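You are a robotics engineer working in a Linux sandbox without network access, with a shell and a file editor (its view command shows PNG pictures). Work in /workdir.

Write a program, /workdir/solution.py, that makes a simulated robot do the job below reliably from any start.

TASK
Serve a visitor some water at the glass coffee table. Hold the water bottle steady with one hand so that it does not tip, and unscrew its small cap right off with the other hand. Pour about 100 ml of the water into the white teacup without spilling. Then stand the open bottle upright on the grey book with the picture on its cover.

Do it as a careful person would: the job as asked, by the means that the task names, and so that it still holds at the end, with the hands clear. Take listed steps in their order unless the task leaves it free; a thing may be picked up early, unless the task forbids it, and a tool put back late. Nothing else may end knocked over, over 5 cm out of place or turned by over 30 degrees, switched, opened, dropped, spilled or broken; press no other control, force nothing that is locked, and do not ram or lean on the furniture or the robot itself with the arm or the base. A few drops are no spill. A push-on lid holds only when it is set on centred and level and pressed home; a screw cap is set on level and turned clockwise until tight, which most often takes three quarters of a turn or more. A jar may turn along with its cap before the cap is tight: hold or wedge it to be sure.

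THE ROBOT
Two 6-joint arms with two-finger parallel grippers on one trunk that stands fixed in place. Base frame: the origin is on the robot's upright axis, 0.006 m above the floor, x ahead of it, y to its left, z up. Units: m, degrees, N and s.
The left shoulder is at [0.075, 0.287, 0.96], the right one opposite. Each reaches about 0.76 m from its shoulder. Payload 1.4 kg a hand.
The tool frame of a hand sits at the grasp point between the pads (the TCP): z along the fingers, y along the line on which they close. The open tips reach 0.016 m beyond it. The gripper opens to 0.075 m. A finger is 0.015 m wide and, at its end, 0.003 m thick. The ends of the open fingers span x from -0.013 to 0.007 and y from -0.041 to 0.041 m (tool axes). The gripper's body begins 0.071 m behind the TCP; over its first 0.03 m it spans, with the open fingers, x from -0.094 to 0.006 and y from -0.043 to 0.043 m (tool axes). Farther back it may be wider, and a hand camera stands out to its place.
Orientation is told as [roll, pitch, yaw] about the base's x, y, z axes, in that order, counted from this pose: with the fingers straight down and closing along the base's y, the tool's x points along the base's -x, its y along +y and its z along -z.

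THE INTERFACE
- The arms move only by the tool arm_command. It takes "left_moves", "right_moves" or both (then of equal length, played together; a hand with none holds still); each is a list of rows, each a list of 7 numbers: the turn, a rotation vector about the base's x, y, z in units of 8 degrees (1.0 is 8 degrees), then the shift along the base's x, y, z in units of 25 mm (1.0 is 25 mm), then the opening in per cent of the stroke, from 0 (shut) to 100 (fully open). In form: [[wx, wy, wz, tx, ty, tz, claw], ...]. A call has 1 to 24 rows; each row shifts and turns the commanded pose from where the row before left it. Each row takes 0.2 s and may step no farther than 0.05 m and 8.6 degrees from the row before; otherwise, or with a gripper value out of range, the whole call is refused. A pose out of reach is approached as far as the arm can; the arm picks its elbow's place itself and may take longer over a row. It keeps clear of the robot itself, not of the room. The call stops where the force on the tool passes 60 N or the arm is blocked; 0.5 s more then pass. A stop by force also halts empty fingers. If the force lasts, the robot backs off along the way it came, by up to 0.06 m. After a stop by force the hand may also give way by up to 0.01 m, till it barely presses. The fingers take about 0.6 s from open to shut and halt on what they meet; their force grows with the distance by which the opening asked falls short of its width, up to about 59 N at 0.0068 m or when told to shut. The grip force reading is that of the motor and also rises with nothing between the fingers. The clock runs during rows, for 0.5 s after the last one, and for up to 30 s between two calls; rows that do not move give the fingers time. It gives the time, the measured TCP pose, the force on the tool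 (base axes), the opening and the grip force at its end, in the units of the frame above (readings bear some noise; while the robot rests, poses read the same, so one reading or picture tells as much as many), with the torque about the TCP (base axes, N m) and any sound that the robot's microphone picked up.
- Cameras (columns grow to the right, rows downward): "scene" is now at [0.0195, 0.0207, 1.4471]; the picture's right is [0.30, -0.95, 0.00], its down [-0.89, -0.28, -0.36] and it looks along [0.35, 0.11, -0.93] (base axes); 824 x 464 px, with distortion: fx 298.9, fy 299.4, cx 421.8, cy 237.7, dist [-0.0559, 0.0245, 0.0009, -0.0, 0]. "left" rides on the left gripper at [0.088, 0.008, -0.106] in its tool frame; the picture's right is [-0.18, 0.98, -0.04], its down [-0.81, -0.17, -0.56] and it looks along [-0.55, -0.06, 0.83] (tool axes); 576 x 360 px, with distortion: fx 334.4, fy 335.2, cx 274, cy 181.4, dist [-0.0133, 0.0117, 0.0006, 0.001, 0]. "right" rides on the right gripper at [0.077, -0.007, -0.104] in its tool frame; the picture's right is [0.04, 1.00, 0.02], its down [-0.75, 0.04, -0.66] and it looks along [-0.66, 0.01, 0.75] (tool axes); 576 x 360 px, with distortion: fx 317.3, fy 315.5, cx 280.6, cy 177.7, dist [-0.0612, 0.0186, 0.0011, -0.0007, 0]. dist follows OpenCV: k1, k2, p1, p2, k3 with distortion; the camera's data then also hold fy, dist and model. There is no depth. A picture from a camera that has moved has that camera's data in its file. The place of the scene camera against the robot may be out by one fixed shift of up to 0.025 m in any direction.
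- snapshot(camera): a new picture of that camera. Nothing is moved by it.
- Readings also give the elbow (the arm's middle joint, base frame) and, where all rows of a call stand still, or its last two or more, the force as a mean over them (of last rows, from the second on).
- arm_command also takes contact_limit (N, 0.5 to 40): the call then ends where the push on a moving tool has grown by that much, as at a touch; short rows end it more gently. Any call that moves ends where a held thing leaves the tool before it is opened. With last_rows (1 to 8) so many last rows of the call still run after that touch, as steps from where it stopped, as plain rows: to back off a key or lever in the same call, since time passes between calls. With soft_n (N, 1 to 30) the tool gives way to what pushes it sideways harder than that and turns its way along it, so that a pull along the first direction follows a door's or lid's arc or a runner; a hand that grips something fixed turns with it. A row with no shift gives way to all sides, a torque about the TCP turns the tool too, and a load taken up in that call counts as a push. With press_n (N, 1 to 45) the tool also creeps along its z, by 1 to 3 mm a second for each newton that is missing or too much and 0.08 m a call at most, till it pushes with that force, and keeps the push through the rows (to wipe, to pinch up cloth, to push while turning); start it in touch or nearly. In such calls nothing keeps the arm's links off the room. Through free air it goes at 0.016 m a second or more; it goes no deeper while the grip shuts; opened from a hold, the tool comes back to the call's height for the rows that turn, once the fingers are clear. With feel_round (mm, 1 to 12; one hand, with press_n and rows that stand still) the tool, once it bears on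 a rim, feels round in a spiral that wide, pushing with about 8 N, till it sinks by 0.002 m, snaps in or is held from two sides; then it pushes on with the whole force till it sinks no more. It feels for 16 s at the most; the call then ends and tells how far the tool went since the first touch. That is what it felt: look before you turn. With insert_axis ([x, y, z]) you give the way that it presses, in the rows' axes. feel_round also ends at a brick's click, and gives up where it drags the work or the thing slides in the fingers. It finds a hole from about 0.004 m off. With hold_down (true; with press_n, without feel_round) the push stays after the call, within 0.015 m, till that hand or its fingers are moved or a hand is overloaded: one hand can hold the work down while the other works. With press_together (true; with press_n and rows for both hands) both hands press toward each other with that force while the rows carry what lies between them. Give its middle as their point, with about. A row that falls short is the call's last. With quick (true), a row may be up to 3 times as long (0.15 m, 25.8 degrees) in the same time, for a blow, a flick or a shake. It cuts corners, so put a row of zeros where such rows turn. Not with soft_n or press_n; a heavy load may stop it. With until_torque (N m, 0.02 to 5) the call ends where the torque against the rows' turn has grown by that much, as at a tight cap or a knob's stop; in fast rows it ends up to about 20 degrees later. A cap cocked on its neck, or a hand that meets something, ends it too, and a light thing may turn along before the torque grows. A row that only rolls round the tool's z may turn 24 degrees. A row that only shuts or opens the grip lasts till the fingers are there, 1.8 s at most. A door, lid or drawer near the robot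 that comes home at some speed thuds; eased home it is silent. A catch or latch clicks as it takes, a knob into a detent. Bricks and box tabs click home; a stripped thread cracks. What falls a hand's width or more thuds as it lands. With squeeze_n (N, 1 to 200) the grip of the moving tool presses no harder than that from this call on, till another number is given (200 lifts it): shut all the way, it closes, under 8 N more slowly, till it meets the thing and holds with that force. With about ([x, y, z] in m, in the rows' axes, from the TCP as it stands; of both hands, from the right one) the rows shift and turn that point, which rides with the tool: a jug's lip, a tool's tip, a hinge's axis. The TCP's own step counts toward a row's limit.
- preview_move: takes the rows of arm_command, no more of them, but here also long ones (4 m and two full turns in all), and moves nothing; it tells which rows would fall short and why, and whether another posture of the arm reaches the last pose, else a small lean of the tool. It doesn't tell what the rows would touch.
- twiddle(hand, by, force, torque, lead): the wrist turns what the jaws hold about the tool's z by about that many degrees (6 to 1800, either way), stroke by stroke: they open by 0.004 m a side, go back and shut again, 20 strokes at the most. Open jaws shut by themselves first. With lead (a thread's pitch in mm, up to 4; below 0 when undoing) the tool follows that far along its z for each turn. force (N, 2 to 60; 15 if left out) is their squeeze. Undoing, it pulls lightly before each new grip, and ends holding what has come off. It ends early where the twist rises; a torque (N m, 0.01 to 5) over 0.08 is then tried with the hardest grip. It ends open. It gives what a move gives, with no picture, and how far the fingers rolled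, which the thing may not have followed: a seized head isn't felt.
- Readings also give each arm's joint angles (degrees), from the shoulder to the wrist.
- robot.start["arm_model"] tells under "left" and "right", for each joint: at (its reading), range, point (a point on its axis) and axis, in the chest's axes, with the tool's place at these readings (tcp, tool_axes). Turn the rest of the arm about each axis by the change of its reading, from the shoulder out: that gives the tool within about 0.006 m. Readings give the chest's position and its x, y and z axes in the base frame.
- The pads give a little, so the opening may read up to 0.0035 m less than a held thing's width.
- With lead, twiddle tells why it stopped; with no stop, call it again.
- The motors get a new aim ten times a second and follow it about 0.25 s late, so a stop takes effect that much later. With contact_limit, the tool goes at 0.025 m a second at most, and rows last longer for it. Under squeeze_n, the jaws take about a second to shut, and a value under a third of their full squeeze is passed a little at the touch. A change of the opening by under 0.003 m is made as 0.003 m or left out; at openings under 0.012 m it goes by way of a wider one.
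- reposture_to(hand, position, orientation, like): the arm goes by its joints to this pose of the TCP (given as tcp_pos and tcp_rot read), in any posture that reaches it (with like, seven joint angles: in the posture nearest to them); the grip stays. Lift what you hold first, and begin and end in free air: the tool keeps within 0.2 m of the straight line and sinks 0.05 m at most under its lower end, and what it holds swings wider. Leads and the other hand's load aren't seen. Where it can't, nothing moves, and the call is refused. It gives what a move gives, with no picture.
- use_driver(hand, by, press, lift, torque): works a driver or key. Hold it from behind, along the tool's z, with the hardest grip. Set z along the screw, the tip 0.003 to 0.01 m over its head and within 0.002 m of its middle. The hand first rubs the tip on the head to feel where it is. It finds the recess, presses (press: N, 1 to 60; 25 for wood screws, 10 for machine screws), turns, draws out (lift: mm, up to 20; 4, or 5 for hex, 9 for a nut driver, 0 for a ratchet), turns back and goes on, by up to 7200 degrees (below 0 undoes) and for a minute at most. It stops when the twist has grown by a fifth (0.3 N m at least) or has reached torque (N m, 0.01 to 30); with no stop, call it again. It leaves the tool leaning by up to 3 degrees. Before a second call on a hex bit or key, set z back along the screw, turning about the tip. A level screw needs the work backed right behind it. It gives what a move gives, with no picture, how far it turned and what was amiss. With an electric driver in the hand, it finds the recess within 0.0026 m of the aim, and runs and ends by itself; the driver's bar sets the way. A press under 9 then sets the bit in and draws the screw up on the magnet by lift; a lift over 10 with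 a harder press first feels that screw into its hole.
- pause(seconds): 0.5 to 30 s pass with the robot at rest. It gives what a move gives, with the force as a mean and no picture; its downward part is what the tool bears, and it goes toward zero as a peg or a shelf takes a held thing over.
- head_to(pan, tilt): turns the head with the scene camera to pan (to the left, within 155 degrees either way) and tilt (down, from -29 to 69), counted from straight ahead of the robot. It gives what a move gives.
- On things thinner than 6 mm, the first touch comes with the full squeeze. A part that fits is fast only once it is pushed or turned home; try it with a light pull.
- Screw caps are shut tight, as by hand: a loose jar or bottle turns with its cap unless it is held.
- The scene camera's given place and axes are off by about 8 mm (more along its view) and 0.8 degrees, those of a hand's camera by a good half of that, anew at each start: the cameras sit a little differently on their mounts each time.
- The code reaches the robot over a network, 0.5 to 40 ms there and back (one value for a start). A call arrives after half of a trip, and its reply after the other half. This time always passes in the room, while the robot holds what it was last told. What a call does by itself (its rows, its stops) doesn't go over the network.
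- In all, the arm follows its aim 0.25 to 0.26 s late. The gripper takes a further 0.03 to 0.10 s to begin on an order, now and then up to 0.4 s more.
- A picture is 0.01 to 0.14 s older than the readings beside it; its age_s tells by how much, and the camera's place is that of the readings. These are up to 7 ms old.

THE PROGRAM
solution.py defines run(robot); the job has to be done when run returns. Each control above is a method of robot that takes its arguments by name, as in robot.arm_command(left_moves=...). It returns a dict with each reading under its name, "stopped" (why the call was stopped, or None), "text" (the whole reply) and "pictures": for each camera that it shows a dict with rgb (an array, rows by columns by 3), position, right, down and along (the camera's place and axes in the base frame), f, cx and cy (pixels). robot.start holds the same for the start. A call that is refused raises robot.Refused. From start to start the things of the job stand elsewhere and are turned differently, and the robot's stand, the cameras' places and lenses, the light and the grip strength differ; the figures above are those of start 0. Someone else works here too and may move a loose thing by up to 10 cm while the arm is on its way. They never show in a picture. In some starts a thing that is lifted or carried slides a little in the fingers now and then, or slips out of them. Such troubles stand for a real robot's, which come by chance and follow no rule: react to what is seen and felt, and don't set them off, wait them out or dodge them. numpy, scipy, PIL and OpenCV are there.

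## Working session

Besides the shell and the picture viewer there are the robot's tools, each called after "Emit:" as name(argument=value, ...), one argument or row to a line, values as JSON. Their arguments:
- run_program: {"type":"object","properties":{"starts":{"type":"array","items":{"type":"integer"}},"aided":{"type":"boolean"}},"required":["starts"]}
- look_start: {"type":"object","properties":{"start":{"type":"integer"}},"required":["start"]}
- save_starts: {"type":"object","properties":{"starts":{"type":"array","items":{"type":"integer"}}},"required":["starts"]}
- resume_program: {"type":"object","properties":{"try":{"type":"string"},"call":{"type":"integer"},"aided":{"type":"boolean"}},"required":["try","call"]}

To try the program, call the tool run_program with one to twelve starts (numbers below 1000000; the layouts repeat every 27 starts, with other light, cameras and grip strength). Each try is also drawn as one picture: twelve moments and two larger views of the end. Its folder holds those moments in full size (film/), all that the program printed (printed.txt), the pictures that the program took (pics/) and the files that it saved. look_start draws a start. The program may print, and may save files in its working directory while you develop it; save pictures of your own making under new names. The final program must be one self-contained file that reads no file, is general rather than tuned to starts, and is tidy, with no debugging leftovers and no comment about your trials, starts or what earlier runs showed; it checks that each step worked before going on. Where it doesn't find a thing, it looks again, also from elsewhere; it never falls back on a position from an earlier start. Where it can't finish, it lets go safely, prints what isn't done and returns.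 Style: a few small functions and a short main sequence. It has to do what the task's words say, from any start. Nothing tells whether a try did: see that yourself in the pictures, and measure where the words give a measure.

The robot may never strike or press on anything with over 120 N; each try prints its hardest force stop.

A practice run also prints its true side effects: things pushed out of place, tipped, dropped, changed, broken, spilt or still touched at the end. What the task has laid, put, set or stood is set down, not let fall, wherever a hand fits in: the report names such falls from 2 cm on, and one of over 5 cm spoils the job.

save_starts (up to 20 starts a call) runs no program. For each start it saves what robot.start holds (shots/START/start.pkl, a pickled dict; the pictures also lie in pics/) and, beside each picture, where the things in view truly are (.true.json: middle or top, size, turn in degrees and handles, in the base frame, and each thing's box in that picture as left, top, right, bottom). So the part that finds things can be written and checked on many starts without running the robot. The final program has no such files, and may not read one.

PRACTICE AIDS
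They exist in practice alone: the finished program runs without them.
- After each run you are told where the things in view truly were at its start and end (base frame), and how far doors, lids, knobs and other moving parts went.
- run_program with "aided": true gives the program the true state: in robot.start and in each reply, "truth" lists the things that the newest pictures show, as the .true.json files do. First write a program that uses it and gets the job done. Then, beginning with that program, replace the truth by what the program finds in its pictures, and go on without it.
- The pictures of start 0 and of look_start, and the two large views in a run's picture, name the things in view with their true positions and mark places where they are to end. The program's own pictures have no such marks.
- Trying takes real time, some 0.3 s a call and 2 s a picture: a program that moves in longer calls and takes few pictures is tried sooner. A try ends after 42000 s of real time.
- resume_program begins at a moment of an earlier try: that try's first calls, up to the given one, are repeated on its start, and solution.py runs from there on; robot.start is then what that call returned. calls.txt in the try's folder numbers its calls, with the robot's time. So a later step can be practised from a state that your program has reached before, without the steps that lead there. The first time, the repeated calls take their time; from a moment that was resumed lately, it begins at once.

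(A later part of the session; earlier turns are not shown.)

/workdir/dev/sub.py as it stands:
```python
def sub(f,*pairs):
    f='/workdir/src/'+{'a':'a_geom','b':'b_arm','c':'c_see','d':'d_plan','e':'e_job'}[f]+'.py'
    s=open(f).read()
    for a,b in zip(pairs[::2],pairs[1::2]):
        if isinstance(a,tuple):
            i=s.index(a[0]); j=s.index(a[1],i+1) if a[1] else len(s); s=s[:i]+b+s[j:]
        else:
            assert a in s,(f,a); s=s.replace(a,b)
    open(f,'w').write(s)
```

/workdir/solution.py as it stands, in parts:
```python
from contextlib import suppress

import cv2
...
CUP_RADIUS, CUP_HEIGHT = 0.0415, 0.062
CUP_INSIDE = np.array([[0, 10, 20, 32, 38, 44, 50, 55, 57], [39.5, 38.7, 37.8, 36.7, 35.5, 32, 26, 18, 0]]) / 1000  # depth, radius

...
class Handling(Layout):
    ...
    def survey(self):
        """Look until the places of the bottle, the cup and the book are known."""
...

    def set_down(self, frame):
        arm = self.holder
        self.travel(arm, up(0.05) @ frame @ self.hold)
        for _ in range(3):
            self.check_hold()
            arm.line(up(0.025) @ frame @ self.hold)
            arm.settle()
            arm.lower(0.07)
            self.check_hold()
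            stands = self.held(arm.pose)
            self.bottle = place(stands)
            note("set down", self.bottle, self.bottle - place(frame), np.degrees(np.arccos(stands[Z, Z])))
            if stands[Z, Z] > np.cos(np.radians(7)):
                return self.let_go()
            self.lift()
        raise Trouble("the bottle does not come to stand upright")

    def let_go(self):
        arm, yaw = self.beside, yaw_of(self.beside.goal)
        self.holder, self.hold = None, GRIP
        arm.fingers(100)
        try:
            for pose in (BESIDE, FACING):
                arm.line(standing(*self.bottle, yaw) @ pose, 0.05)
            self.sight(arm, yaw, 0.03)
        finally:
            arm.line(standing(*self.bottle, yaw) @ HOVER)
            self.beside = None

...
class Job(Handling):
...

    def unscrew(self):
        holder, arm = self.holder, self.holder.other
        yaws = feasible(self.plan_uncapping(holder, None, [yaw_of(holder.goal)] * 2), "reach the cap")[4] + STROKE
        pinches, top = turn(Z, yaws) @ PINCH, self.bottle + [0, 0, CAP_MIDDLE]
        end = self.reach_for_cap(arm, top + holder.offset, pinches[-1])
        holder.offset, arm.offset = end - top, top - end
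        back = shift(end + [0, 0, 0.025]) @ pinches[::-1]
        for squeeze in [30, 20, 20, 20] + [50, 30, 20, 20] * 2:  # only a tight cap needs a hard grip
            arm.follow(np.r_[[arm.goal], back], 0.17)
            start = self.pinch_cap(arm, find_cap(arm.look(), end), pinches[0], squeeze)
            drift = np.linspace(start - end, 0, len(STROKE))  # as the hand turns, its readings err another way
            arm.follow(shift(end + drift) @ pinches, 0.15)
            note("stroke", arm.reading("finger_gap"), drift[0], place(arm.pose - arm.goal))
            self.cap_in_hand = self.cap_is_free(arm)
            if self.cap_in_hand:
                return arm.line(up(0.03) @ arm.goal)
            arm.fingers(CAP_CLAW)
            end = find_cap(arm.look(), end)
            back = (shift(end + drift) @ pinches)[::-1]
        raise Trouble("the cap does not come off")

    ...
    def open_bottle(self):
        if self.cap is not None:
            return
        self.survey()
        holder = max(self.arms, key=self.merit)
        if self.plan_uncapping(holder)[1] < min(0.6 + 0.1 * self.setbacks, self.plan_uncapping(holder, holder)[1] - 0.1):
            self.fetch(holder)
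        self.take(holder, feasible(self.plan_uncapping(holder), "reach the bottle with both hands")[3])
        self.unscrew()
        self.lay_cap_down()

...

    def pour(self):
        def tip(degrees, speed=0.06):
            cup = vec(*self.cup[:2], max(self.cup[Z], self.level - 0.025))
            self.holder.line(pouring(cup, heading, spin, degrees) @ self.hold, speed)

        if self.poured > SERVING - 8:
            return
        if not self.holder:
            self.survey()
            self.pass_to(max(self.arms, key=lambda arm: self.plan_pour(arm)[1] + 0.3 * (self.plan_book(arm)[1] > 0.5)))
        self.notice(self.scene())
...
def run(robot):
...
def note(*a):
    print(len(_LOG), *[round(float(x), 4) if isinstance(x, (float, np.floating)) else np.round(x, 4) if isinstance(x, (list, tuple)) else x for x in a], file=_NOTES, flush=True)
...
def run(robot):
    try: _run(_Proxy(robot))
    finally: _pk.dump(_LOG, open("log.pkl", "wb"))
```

```bash
cd /workdir && cat > /tmp/e.py <<'E'
exec(open('dev/sub.py').read())
sub('a','from contextlib import suppress\n','''"""Serve water: unscrew the bottle, pour about 100 ml into the teacup and stand the bottle on the grey book.

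The scene camera finds the things roughly. The arms' readings are not exact, so each grip and the pour are
steered by the hands' cameras. A step that fails is cleared away and begun again; see run() at the end.
"""
from contextlib import suppress
''',
'CUP_INSIDE = np.array([[0, 10, 20, 32, 38, 44, 50, 55, 57], [39.5, 38.7, 37.8, 36.7, 35.5, 32, 26, 18, 0]]) / 1000  # depth, radius',
'''CUP_INSIDE = np.array([[0, 10, 20, 32, 38, 44, 50, 55, 57],  # depths below the rim, and the radii there
                       [39.5, 38.7, 37.8, 36.7, 35.5, 32, 26, 18, 0]]) / 1000''')
sub('e','''        if self.cap is not None:
            return
        self.survey()
        holder''','''        if self.cap is not None:
            return
        self.survey()
        holder''',
'''    def set_down(self, frame):
''','''    def set_down(self, frame):
        """Stand the carried bottle at this pose, and let go once it is upright there."""
''',
'''    def let_go(self):
''','''    def let_go(self):
        """Open the fingers, back off and look whether the bottle still stands."""
''',
'''    def unscrew(self):
''','''    def unscrew(self):
        """Turn the cap of the held bottle anticlockwise, stroke by stroke, until it lifts off."""
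''',
'''    def pour(self):
''','''    def pour(self):
        """Pour in rounds, measuring the calm water after each, until the cup holds a serving."""
''')
E
python /tmp/e.py; cat > final.sh <<'E'
#!/bin/sh
cd /workdir; cat src/*.py | grep -v '^ *note(' > solution.py; python - <<'P'
import ast,builtins,re
s=open('solution.py').read(); t=ast.parse(s); ns={}; exec(s,ns)
defs=[n.name for n in ast.walk(t) if isinstance(n,(ast.FunctionDef,ast.ClassDef))]+[k for k in ns if k.isupper()]
print('unused',[d for d in defs if len(re.findall(r'\b'+d+r'\b',s))<2 and d!='__init__'])
bound={n.id for n in ast.walk(t) if isinstance(n,ast.Name) and isinstance(n.ctx,ast.Store)}|{a.arg for a in ast.walk(t) if isinstance(a,ast.arg)}|set(defs)|set(ns)|set(dir(builtins))|{'trouble'}
print('undefined',{n.id for n in ast.walk(t) if isinstance(n,ast.Name)}-bound)
for f in ast.walk(t):
    if isinstance(f,ast.FunctionDef):
        st={n.id for n in ast.walk(f) if isinstance(n,ast.Name) and isinstance(n.ctx,ast.Store)}|{a.arg for a in f.args.args}; ld={n.id for n in ast.walk(f) if isinstance(n,ast.Name) and isinstance(n.ctx,ast.Load)}
        if st-ld-{'_','self'}: print('unused local',f.name,st-ld-{'_','self'})
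        if f.end_lineno-f.lineno>22: print('long',f.name,f.end_lineno-f.lineno+1)
print(len(s.split('\n')),'lines; over 120:',[i+1 for i,l in enumerate(s.split('\n')) if len(l)>120]); print(re.findall(r'truth|note\(|open\(',s))
P
E
chmod +x final.sh; ./final.sh; awk 'length>120{print NR": "$0}' solution.py
```

```text
unused []
undefined set()
unused local blueness {'green'}
long plan_way 27
long pour 31
1294 lines; over 120: [417, 586, 679, 684, 691, 935, 1133, 1193]
[]
417:             return (np.max([u, side * v + 0.65 * u - 0.0017, 0.28 * u - side * v - 0.0017], 0) / 0.0005 + 0.5).clip(0, 1)
586:         tries = np.hstack([top, top + RANDOM.normal(0, spread, (keep, 3 * effort + 3, len(ranges))) * (high - low)]).clip(low, high)
679:         """Place (x, y) and yaw for the mover, if any, the holder's yaw, and the other hand's in the middle of a stroke."""
684:             moving = [self.free_spot(place(frame), 0.035), self.access(mover, frame @ turn(Z, drop - yaw))] if mover else []
691:             ends = standing(*np.array([self.bottle, spot]).T, np.hstack([yaw, last_yaw])) @ up(CAP_MIDDLE) @ pointing(0, pitch)
935:                          locate(view, view.red, self.marks, before, (0.012, 0.003, 0.03), (2, 25)), key=lambda one: one[1])
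1133:         if self.plan_uncapping(holder)[1] < min(0.6 + 0.1 * self.setbacks, self.plan_uncapping(holder, holder)[1] - 0.1):
1193:         """Tilt the bottle on bit by bit, keeping the stream thin, until the cup will hold enough; gives the last tilt."""
```

```bash
cd /workdir && cat final.sh build.sh && wc -l solution.py src/*.py && sed -n 1,420p solution.py
```

```text
#!/bin/sh
cd /workdir; cat src/*.py | grep -v '^ *note(' > solution.py; python - <<'P'
import ast,builtins,re
s=open('solution.py').read(); t=ast.parse(s); ns={}; exec(s,ns)
defs=[n.name for n in ast.walk(t) if isinstance(n,(ast.FunctionDef,ast.ClassDef))]+[k for k in ns if k.isupper()]
print('unused',[d for d in defs if len(re.findall(r'\b'+d+r'\b',s))<2 and d!='__init__'])
bound={n.id for n in ast.walk(t) if isinstance(n,ast.Name) and isinstance(n.ctx,ast.Store)}|{a.arg for a in ast.walk(t) if isinstance(a,ast.arg)}|set(defs)|set(ns)|set(dir(builtins))|{'trouble'}
print('undefined',{n.id for n in ast.walk(t) if isinstance(n,ast.Name)}-bound)
for f in ast.walk(t):
    if isinstance(f,ast.FunctionDef):
        st={n.id for n in ast.walk(f) if isinstance(n,ast.Name) and isinstance(n.ctx,ast.Store)}|{a.arg for a in f.args.args}; ld={n.id for n in ast.walk(f) if isinstance(n,ast.Name) and isinstance(n.ctx,ast.Load)}
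        if st-ld-{'_','self'}: print('unused local',f.name,st-ld-{'_','self'})
        if f.end_lineno-f.lineno>22: print('long',f.name,f.end_lineno-f.lineno+1)
print(len(s.split('\n')),'lines; over 120:',[i+1 for i,l in enumerate(s.split('\n')) if len(l)>120]); print(re.findall(r'truth|note\(|open\(',s))
P
#!/bin/sh
# dev build: parts + logging (+ extra files given)
cd /workdir; cat src/*.py dev/aid.py "$@" > solution.py; python -c "import ast;ast.parse(open('solution.py').read())"
  1293 solution.py
   119 src/a_geom.py
   145 src/b_arm.py
   278 src/c_see.py
   245 src/d_plan.py
   530 src/e_job.py
  2610 total
"""Serve water: unscrew the bottle, pour about 100 ml into the teacup and stand the bottle on the grey book.

The scene camera finds the things roughly. The arms' readings are not exact, so each grip and the pour are
steered by the hands' cameras. A step that fails is cleared away and begun again; see run() at the end.
"""
from contextlib import suppress

import cv2
import numpy as np
from scipy import ndimage, optimize
from scipy.spatial.transform import Rotation

X, Y, Z = 0, 1, 2
RANDOM = np.random.default_rng(0)

# Sizes of the things (m). The table's height is a first guess that the hand cameras correct.
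TABLE_HALF, TABLE_HEIGHT = np.array([0.458, 0.261]), 0.41
BOOK_HALF, BOOKS_HEIGHT = np.array([0.133, 0.103]), 0.065
BOTTLE_HEIGHT, CAP_MIDDLE, NECK_RING, LABEL_MIDDLE, LABEL_RADIUS = 0.213, 0.2095, 0.199, 0.08, 0.0308
CUP_RADIUS, CUP_HEIGHT = 0.0415, 0.062
CUP_INSIDE = np.array([[0, 10, 20, 32, 38, 44, 50, 55, 57],  # depths below the rim, and the radii there
                       [39.5, 38.7, 37.8, 36.7, 35.5, 32, 26, 18, 0]]) / 1000

# ---------------------------------------------------------------- poses and arm geometry
# A pose is a 4 x 4 matrix in the base frame. These functions also take whole arrays of them.

JOINT_LOW = np.array([-148, -88, 14, -88, 2, -118])
JOINT_HIGH = np.array([173, 118, 142, 88, 178, 118])
STIFFNESS = np.array([80, 80, 80, 10, 10, 10])  # N m / rad
FRICTION = np.array([0.12, 0.6, 0.35, 0.2, 0.2, 0.25])  # degrees by which the joints trail

# Balls that cover an arm: link (forearm, wrist, tool), place on that link, radius.
BALLS = np.array(
    [[0, 0, 0, 0, 0.06], [0, 0.07, 0, 0.06, 0.05], [0, 0.13, 0, 0.06, 0.04],
     [0, 0.19, 0, 0.06, 0.04], [0, 0.245, 0, 0.06, 0.045], [1, 0.07, 0, 0.06, 0.04],
     [2, -0.044, 0, -0.17, 0.04], [2, -0.044, 0, -0.125, 0.04],
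     [2, 0.072, 0, -0.11, 0.03], [2, 0.04, 0, -0.095, 0.02]]
    + [[2, x, s * y, z, r] for x, y, z, r in [(-0.02, 0.025, -0.08, 0.03), (-0.07, 0.025, -0.08, 0.025),
                                              (-0.015, 0.04, -0.03, 0.018), (0, 0.038, 0.005, 0.008)]
       for s in (1, -1)])


def vec(x, y, z):
    return np.stack(np.broadcast_arrays(x, y, z), -1).astype(float)


def shift(p):
    pose = np.zeros(np.shape(p)[:-1] + (4, 4)) + np.eye(4)
    pose[..., :3, 3] = p
    return pose


def turn(axis, degrees):
    pose = np.zeros(np.shape(degrees) + (4, 4)) + np.eye(4)
    i, j, a = (axis + 1) % 3, (axis + 2) % 3, np.radians(degrees)
    pose[..., i, i] = pose[..., j, j] = np.cos(a)
    pose[..., j, i], pose[..., i, j] = np.sin(a), -np.sin(a)
    return pose


def up(height):
    return shift(vec(0, 0, height))


def place(pose):
    return pose[..., :3, 3]


def pointing(yaw, pitch):
    """Hand with its fingers toward yaw and pitched down, jaws level and camera underneath."""
    return turn(Z, yaw) @ turn(Y, np.add(pitch, 90))


def links(side, q):
    """Forearm, wrist and tool poses at joint angles q; side is 1 for the left arm, -1 for the right."""
    q = np.moveaxis(np.asarray(q, float), -1, 0)
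    forearm = (shift([0.06, 0.3 * side, 0.96]) @ turn(Z, -side * q[0]) @ shift([0.02, 0, 0])
               @ turn(Y, q[1]) @ up(0.264) @ turn(Y, q[2] - 90))
    wrist = forearm @ shift([0.245, 0, 0.06]) @ turn(Y, q[3])
    tool = (wrist @ shift([0.074, 0, 0]) @ turn(Z, side * (q[4] - 90)) @ turn(X, -side * q[5])
            @ turn(Y, 90) @ shift([0.044, 0, 0.1663]))
    return forearm, wrist, tool


def joints(side, pose):
    """Joint angles that give a tool pose; see slack for whether the arm has them."""
    x, y, z = (pose[..., :3, k] for k in range(3))
    w = place(pose) - 0.044 * x - 0.1663 * z - [0.06, 0.3 * side, 0.96]
    swing = np.arctan2(w[..., Y], w[..., X])
    across = [v[..., Y] * np.cos(swing) - v[..., X] * np.sin(swing) for v in (x, y, z)]
    pitch = np.arctan2(z[..., X] * np.cos(swing) + z[..., Y] * np.sin(swing), -z[..., Z])
    out = np.hypot(w[..., X], w[..., Y]) - 0.02 - 0.074 * np.sin(pitch)
    high = w[..., Z] + 0.074 * np.cos(pitch)
    upper, fore = 0.264, np.hypot(0.245, 0.06)
    stretch = (out ** 2 + high ** 2 - upper ** 2 - fore ** 2) / (2 * upper * fore)
    bend = np.arccos(np.clip(stretch, -1, 1)) - np.sqrt(2 * np.maximum(stretch - 1, 0))
    shoulder = np.arctan2(out, high) - np.arctan2(fore * np.sin(bend), upper + fore * np.cos(bend))
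    elbow = bend + np.arctan2(0.06, 0.245)
    return np.degrees(np.stack([-side * swing, shoulder, elbow, np.pi - pitch - shoulder - elbow,
                                np.pi / 2 + side * np.arcsin(np.clip(across[Z], -1, 1)),
                                -side * np.arctan2(across[X], across[Y])], -1))


def upper_limits(q):
    """Highest joint angles; swung inward, the upper arm meets the shoulder plate before its joint's end."""
    return JOINT_HIGH - np.eye(6)[1] * 1.2 * (q[..., :1] - 47).clip(0)


def slack(q):
    """Degrees that are left to the nearest joint limit; below zero where the pose is out of reach."""
    low, high = q - JOINT_LOW, upper_limits(q) - q
    low[..., 2] *= abs(low[..., 2]) / 160  # the last degrees of a stretched elbow add little reach
    return np.minimum(low * [1, 1, 1, 0.7, 0.5, 1], high * [1, 2, 1, 1, 0.5, 1]).min(-1)


def balls(side, q):
    """Centres of the balls that cover the arm."""
    frames = np.stack(links(side, q), -3)[..., BALLS[:, 0].astype(int), :, :]
    return place(frames) + np.einsum("...ij,...j", frames[..., :3, :3], BALLS[:, 1:4])


def length(v):
    return np.linalg.norm(v, axis=-1)


def unit(v):
    return v / length(v)[..., None]


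def between(start, end, count=40):
    """Poses along the straight way from start to end."""
    t = np.linspace(0, 1, count)[:, None]
    poses = shift(place(start) + t * (place(end) - place(start)))
    twist = Rotation.from_matrix(end[:3, :3] @ start[:3, :3].T).as_rotvec()
    poses[:, :3, :3] = Rotation.from_rotvec(t * twist).as_matrix() @ start[:3, :3]
    return poses


def steps(poses):
    """Turns (rotation vectors in degrees) and shifts from each pose to the next."""
    turns = poses[1:, :3, :3] @ poses[:-1, :3, :3].swapaxes(1, 2)
    return Rotation.from_matrix(turns).as_rotvec(degrees=True), np.diff(place(poses), axis=0)


# ---------------------------------------------------------------- moving an arm

class Trouble(Exception):
    """A step did not work."""


class Arm:
    def __init__(self, robot, name, side):
        self.robot, self.name, self.side = robot, name, side
        self.reply, self.other = robot.start, None
        self.goal = self.pose  # where the hand is meant to be
        self.aim = self.pose  # what the motors were last told
        self.claw = 100
        self.offset = vec(0.01, 0.011 * side, 0)  # from where this arm finds a thing to where the other one does
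        self.load = 0  # newtons that the hand bears
        self.drag = self.trim = 0  # degrees by which the joints are led: for their friction, and for what else is left
        self.eye = find_eye_error(robot.snapshot(camera=name)["pictures"][name], self.pose)

    def reading(self, key):
        return self.reply[f"{self.name}_{key}"]

    @property
    def pose(self):
        pose = shift(self.reading("tcp_pos"))
        pose[:3, :3] = Rotation.from_euler("xyz", self.reading("tcp_rot"), degrees=True).as_matrix() * [-1, 1, -1]
        return pose

    def levers(self, q):
        """Change of the hand's pose for each radian of each joint."""
        poses = links(self.side, q + 0.01 * np.eye(7, 6))[2]
        return (poses[:6] - poses[6]) / np.radians(0.01)

    def send(self, aims, **options):
        """Give the motors these aims, one after the other."""
        poses = [self.aim]
        for aim, turned, shifted in zip(aims, *steps(np.array([self.aim, *aims]))):
            poses += list(between(poses[-1], aim, int(max(length(turned) / 8.4, length(shifted) / 0.048)) + 2)[1:])
        for first in range(0, len(poses) - 1, 24):
            turns, shifts = steps(np.array(poses[first:first + 25]))
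            moves = {self.name + "_moves": np.c_[turns / 8, shifts / 0.025, [self.claw] * len(turns)].tolist()}
            if not options and "fall short" in self.robot.preview_move(**moves)["text"]:
                self.goal = self.pose
                raise Trouble(f"the {self.name} arm would not get there")
            self.reply = self.other.reply = self.robot.arm_command(**moves, **options)
            self.aim = poses[first + len(turns)]
            if self.reply["stopped"] or "out of reach" in self.reply["text"]:
                for arm in [self, self.other] if self.reply["stopped"] else [self]:
                    arm.goal = arm.aim = arm.pose
                raise Trouble(f"the {self.name} arm was stopped: {self.reply['stopped'] or 'out of reach'}")

    def aim_for(self, q, step):
        """What the motors have to be told for the joints to make this step and come to rest at q."""
        self.drag = (self.drag + 4 * step).clip(-FRICTION, FRICTION)
        sag = np.degrees(self.levers(q)[:, Z, 3] * self.load / STIFFNESS)
        q = q + sag + self.drag + self.trim
        return links(self.side, q.clip(JOINT_LOW + 0.3, upper_limits(q) - 0.3))[2]

    def follow(self, poses, speed=0.1, weight=0):
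        """Go along closely spaced poses, easing in and out, and take up a weight on the way."""
        q = joints(self.side, poses)
        if slack(q).min() < min(0, slack(q[0])) - 2.5:
            raise Trouble(f"the {self.name} arm cannot reach that far")
        turns, shifts = steps(poses)
        gone = np.r_[0, np.cumsum(np.maximum(length(shifts), length(turns) * 0.005) + 1e-9)]
        row = np.arange(np.ceil(gone[-1] / (0.2 * speed)) + 2) + 1
        marks = np.r_[0, np.cumsum(np.minimum(np.minimum(row, row[::-1]), 3))]
        q = np.stack([np.interp(marks / marks[-1] * gone[-1], gone, angle) for angle in q.T], -1)
        self.goal, aims = poses[-1], []
        for angles, step in zip(q[1:], np.diff(q, axis=0)):
            self.trim = self.trim * np.exp(-length(step) / 60)
            self.load += weight / len(row)
            aims.append(self.aim_for(angles, step))
        self.send(aims)

    def line(self, pose, speed=0.08, weight=0):
        self.follow(between(self.goal, pose), speed, weight)

    def raised(self, pose):
        """The pose, or one a little higher where the arm does not reach so low."""
        poses = up(np.linspace(0, 0.025, 11)) @ pose
        return poses[np.argmax(slack(joints(self.side, poses)) > 1)]

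    def settle(self):
        """Take out what friction and sag have left between the hand and its goal."""
        q, weights = joints(self.side, self.goal), [0.1, 0.1, 0.1, 1]
        levers = (self.levers(q) * weights).reshape(6, -1)
        for gain in (0.8, 0.6, 0.5):
            miss = ((self.goal - self.pose) * weights).ravel()
            if length(miss) < 0.0028:
                break
            error = np.linalg.solve(levers @ levers.T + 0.06 ** 2 * np.eye(6), np.degrees(levers @ miss))
            self.trim = self.trim + gain * error
            self.trim /= max(1, abs(self.trim).max() / 2.5)
            self.send([self.aim_for(q, gain * error)])

    def lower(self, depth):
        """Go down until what the hand carries stands on something, and leave its weight there."""
        drops, lags = np.arange(0, depth, 0.004), []
        q = joints(self.side, up(-drops) @ self.goal)
        for drop, angles, step in zip(drops[1:], q[1:], np.diff(q, axis=0)):
            self.goal = links(self.side, angles)[2]
            self.send([self.aim_for(angles, step)] * 2)
            lags.append(self.pose[Z, 3] + drop)
            if lags[-1] - min(lags[-5:]) > 0.007 and len(lags) > 3:
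                self.goal, self.load, self.drag, self.trim = self.pose, 0, 0, 0
                return self.send(between(self.aim, self.aim_for(joints(self.side, self.goal), 0 * step), 5)[1:])
        raise Trouble("there is nothing under the hand")

    def fingers(self, claw, squeeze=25):
        """Open or shut the fingers; gives the gap at which they end."""
        self.claw = claw
        with suppress(Trouble):  # a light touch may end the call; the gap tells whether the fingers hold
            self.send([self.aim] * 4, squeeze_n=squeeze)
        return self.reading("finger_gap")

    def look(self):
        picture = self.robot.snapshot(camera=self.name)["pictures"][self.name]
        if self.reading("finger_gap") > 0.0745:
            self.eye = max(self.eye, find_eye_error(picture, self.pose), key=lambda found: found[1])
        return View(picture, shift(self.pose[:3, :3] @ self.eye[0]))


# ---------------------------------------------------------------- finding things in pictures

class View:
    """A picture together with its camera, which is first moved by the pose given."""

    def __init__(self, picture, moved=np.eye(4)):
        self.rgb = picture["rgb"].astype(np.float32)
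        self.light, self.red = np.log(self.rgb.mean(-1) + 8), np.log(self.rgb[..., 0] + 8)
        self.tint = np.log((self.rgb[..., 1:].mean(-1) + 1) / (self.rgb[..., 0] + 1))
        self.ink = (self.rgb[..., 2] - 1.2 * self.rgb[..., 0]) / self.rgb.mean()  # high where it is dark blue
        u, _, vt = np.linalg.svd(np.array([picture[axis] for axis in ("right", "down", "along")], float).T)
        self.axes, self.position = moved[:3, :3] @ u @ vt, place(moved @ shift(picture["position"]))
        self.lens = np.array([[picture["f"], 0, picture["cx"]],
                              [0, picture.get("fy", picture["f"]), picture["cy"]], [0, 0, 1]], float)
        self.distortion = np.array(picture.get("dist", [0] * 5), float)

    def pixels(self, points):
        v = (points - self.position) @ self.axes
        x, y = (np.clip(v[..., k] / v[..., Z].clip(1e-3), -2, 2) for k in (X, Y))
        k1, k2, p1, p2, k3 = self.distortion
        r = x * x + y * y
        scale = 1 + r * (k1 + r * (k2 + r * k3)) + 2 * p1 * y + 2 * p2 * x
        return np.stack([x * scale + p2 * r, y * scale + p1 * r], -1) * self.lens.diagonal()[:2] + self.lens[:2, 2]

    def rays(self, pixels):
        flat = cv2.undistortPoints(np.array(pixels, float).reshape(-1, 1, 2), self.lens, self.distortion)[:, 0]
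        rays = (vec(*flat.T, 1) @ self.axes.T).reshape(np.shape(pixels)[:-1] + (3,))
        return rays / length(rays)[..., None]

    def at_height(self, pixels, z):
        rays = self.rays(pixels)
        return self.position + rays * (z - self.position[Z]) / rays[..., Z:]

    def sample(self, image, points, outside=np.nan):
        """Values of an image at the points where it shows these places."""
        pixels = np.moveaxis(self.pixels(points), -1, 0)
        return ndimage.map_coordinates(image, pixels[::-1], order=1, cval=outside)


def edges(image):
    """Direction of the steps in an image, as complex numbers no larger than 1."""
    x, y = (np.nan_to_num(ndimage.gaussian_filter(image, 1.2, order)) for order in [(1, 0), (0, 1)])
    return (x + 1j * y) / np.sqrt(x ** 2 + y ** 2 + 0.04 ** 2)


def ridges(image):
    """Doubled direction of the thin bright lines in an image, as complex numbers no larger than 1."""
    xx, xy, yy = (np.nan_to_num(ndimage.gaussian_filter(image, 1.2, order)) for order in [(2, 0), (1, 1), (0, 2)])
    bend = yy - xx - 2j * xy
    proud = np.nan_to_num(image - ndimage.grey_opening(np.nan_to_num(image), 7))
    return bend / np.hypot(abs(bend), 0.015) * proud / np.hypot(proud, 0.08) * (xx + yy < 0)


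def match(view, image, feature, drawing, middle, reach, cell, size, yaws=(0,), scales=(1,), allowed=None):
    """Lay a drawing of a level thing over the picture, within reach of middle; gives its best pose and the fit."""
    steps_out = np.arange(-reach - size, reach + size, cell)
    points = middle + vec(steps_out[:, None], steps_out, 0)
    seen = feature(view.sample(image, points))
    open_to = (length(points - middle) <= reach) & (True if allowed is None else allowed(points))
    near = np.arange(-round(size / cell), round(size / cell) + 1) * cell
    found = []
    for yaw in yaws:
        for scale in scales:
            local = vec(near[:, None], near, 0) @ turn(Z, yaw)[:3, :3] / scale
            drawn = feature(drawing(local[..., X], local[..., Y]).astype(np.float32))
            fit = sum(cv2.filter2D(np.float32(part(seen)), -1, np.float32(part(drawn)), borderType=cv2.BORDER_CONSTANT)
                      for part in (np.real, np.imag)) * open_to / (abs(drawn) ** 2).sum()
            found.append((shift(points.reshape(-1, 3)[fit.argmax()]) @ turn(Z, yaw), scale, fit.max()))
    return max(found, key=lambda one: one[2])


def inside(u, v, half):
    return np.minimum(half[0] - abs(u), half[1] - abs(v))


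def over(pose, half, points):
    """How far inside a level rectangle the points lie."""
    return inside(*np.moveaxis((points - place(pose)) @ pose[:3, :2], -1, 0), half)


def find_table(view):
    """The table shows as the bright frame round its glass, somewhere within the arms' reach."""
    return match(view, view.light, ridges, lambda u, v: 0.4 * np.exp(-((inside(u, v, TABLE_HALF) - 0.01) / 0.011) ** 2),
                 vec(0.45, 0, TABLE_HEIGHT), 0.6, 0.006, 0.58, np.arange(0, 180, 1.5), (0.98, 1.02))


def cover(u, v):
    """The grey book shows as a light cover with a dark teal band, lying on a black book."""
    return ((inside(u, v, BOOK_HALF) / 0.005 + 0.5).clip(0, 1)
            - (inside(u, v + 0.062, (0.104, 0.0235)) / 0.005 + 0.5).clip(0, 1)) * 0.5


def find_book(view, table):
    return match(view, view.red, edges, cover, place(table @ up(BOOKS_HEIGHT)), 0.45, 0.006, 0.2,
                 range(0, 360, 6), (0.93, 1, 1.07), lambda points: over(table, TABLE_HALF, points) > 0)


def along_ring(view, pose, points, widths):
    """Pairs of points on a level ring and beside it, as the camera sees it; widths above zero lead outward."""
    eye = place(np.linalg.inv(pose) @ shift(view.position))
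    ways = unit(np.cross(np.cross([0, 0, 1], points), eye - points))
    return np.array([points, points + ways * np.resize(widths, len(points))[:, None]])


def find_rim(view, guess, reach, tilts=(0, 0)):
    """Pose of the cup's rim, a thin ring that is brighter than what lies on either side of it, and the fit."""
    width = max(0.002, 1.5 * length(place(guess) - view.position) / view.lens[0, 0])
    pairs = along_ring(view, guess, ring(CUP_RADIUS, 0, 145), np.array([-1, 1, -1, 1, -1]) * width)
    return locate(view, 12 * ndimage.gaussian_filter(view.light, 0.6), pairs, guess, reach, tilts)


def find_cup(view, middle, reach, tilt=0):
    """Pose of the cup's rim within reach of middle, and the fit; the likeliest bright rings are tried in turn."""
    tried, found = [], []
    for _ in range(3):
        pose, scale, _ = match(view, view.light, ridges,
                               lambda u, v: 0.4 * np.exp(-((np.hypot(u, v) - CUP_RADIUS) / 0.004) ** 2),
                               middle, reach, 0.0025, 0.06, scales=(0.9, 0.95, 1, 1.05, 1.1),
                               allowed=lambda points: np.all([length(points - one) > 0.02 for one in tried], 0))
        tried.append(place(pose))
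        rim = find_rim(view, shift(view.position + (place(pose) - view.position) / scale), 0.02, [tilt] * 2)[0]
        found.append(find_rim(view, rim, 0.005, [tilt / 3] * 2))
        if found[-1][1] > 0.72:
            break
    return max(found, key=lambda one: one[1])


def find_shut_bottle(view, table):
    """Foot of the shut bottle, if in sight: its cap is a blue patch of the right width over the table."""
    for spot in blue_spots(view):
        cap = view.at_height(view.pixels(spot), table[Z, 3] + CAP_MIDDLE)
        if length(spot - cap) < 0.3 * length(cap - view.position) and over(table, TABLE_HALF, cap) > -0.02:
            return cap - [0, 0, CAP_MIDDLE]
    return None


def find_open_bottle(view, guess, reach):
    """Foot of the open bottle, if in sight: the ring on its neck and the label's edges show as dark blue arcs."""
    arcs = np.r_[ring(0.015, NECK_RING, 24), ring(LABEL_RADIUS, 0.111, 24), ring(LABEL_RADIUS, 0.065, 24)]
    arcs = arcs[arcs[:, :2] @ (view.position - guess)[:2] > 0]
    feet = guess + vec(*np.mgrid[-reach:reach:0.002, -reach:reach:0.002].reshape(2, -1), 0)
    lines = np.tanh((view.ink - ndimage.median_filter(view.ink, 7)) / 0.04)
    fit = view.sample(lines, feet[:, None] + arcs, 0).mean(-1)
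    return feet[fit.argmax()] if fit.max() > 0.45 else None


def find_eye_error(picture, hand):
    """How far a hand's camera sits from its given place (tool axes), judged by where it sees the open fingertips."""
    def tip(side):
        def wedge(u, v):
            return (np.max([u, side * v + 0.65 * u - 0.0017, 0.28 * u - side * v - 0.0017], 0) / 0.0005 + 0.5).clip(0, 1)
        return match(view, view.light, edges, wedge, vec(0, side * 0.04, 0), 0.02, 0.0003, 0.01)

    frame = shift([0.003, 0, 0.016]) @ turn(Y, -33)
```

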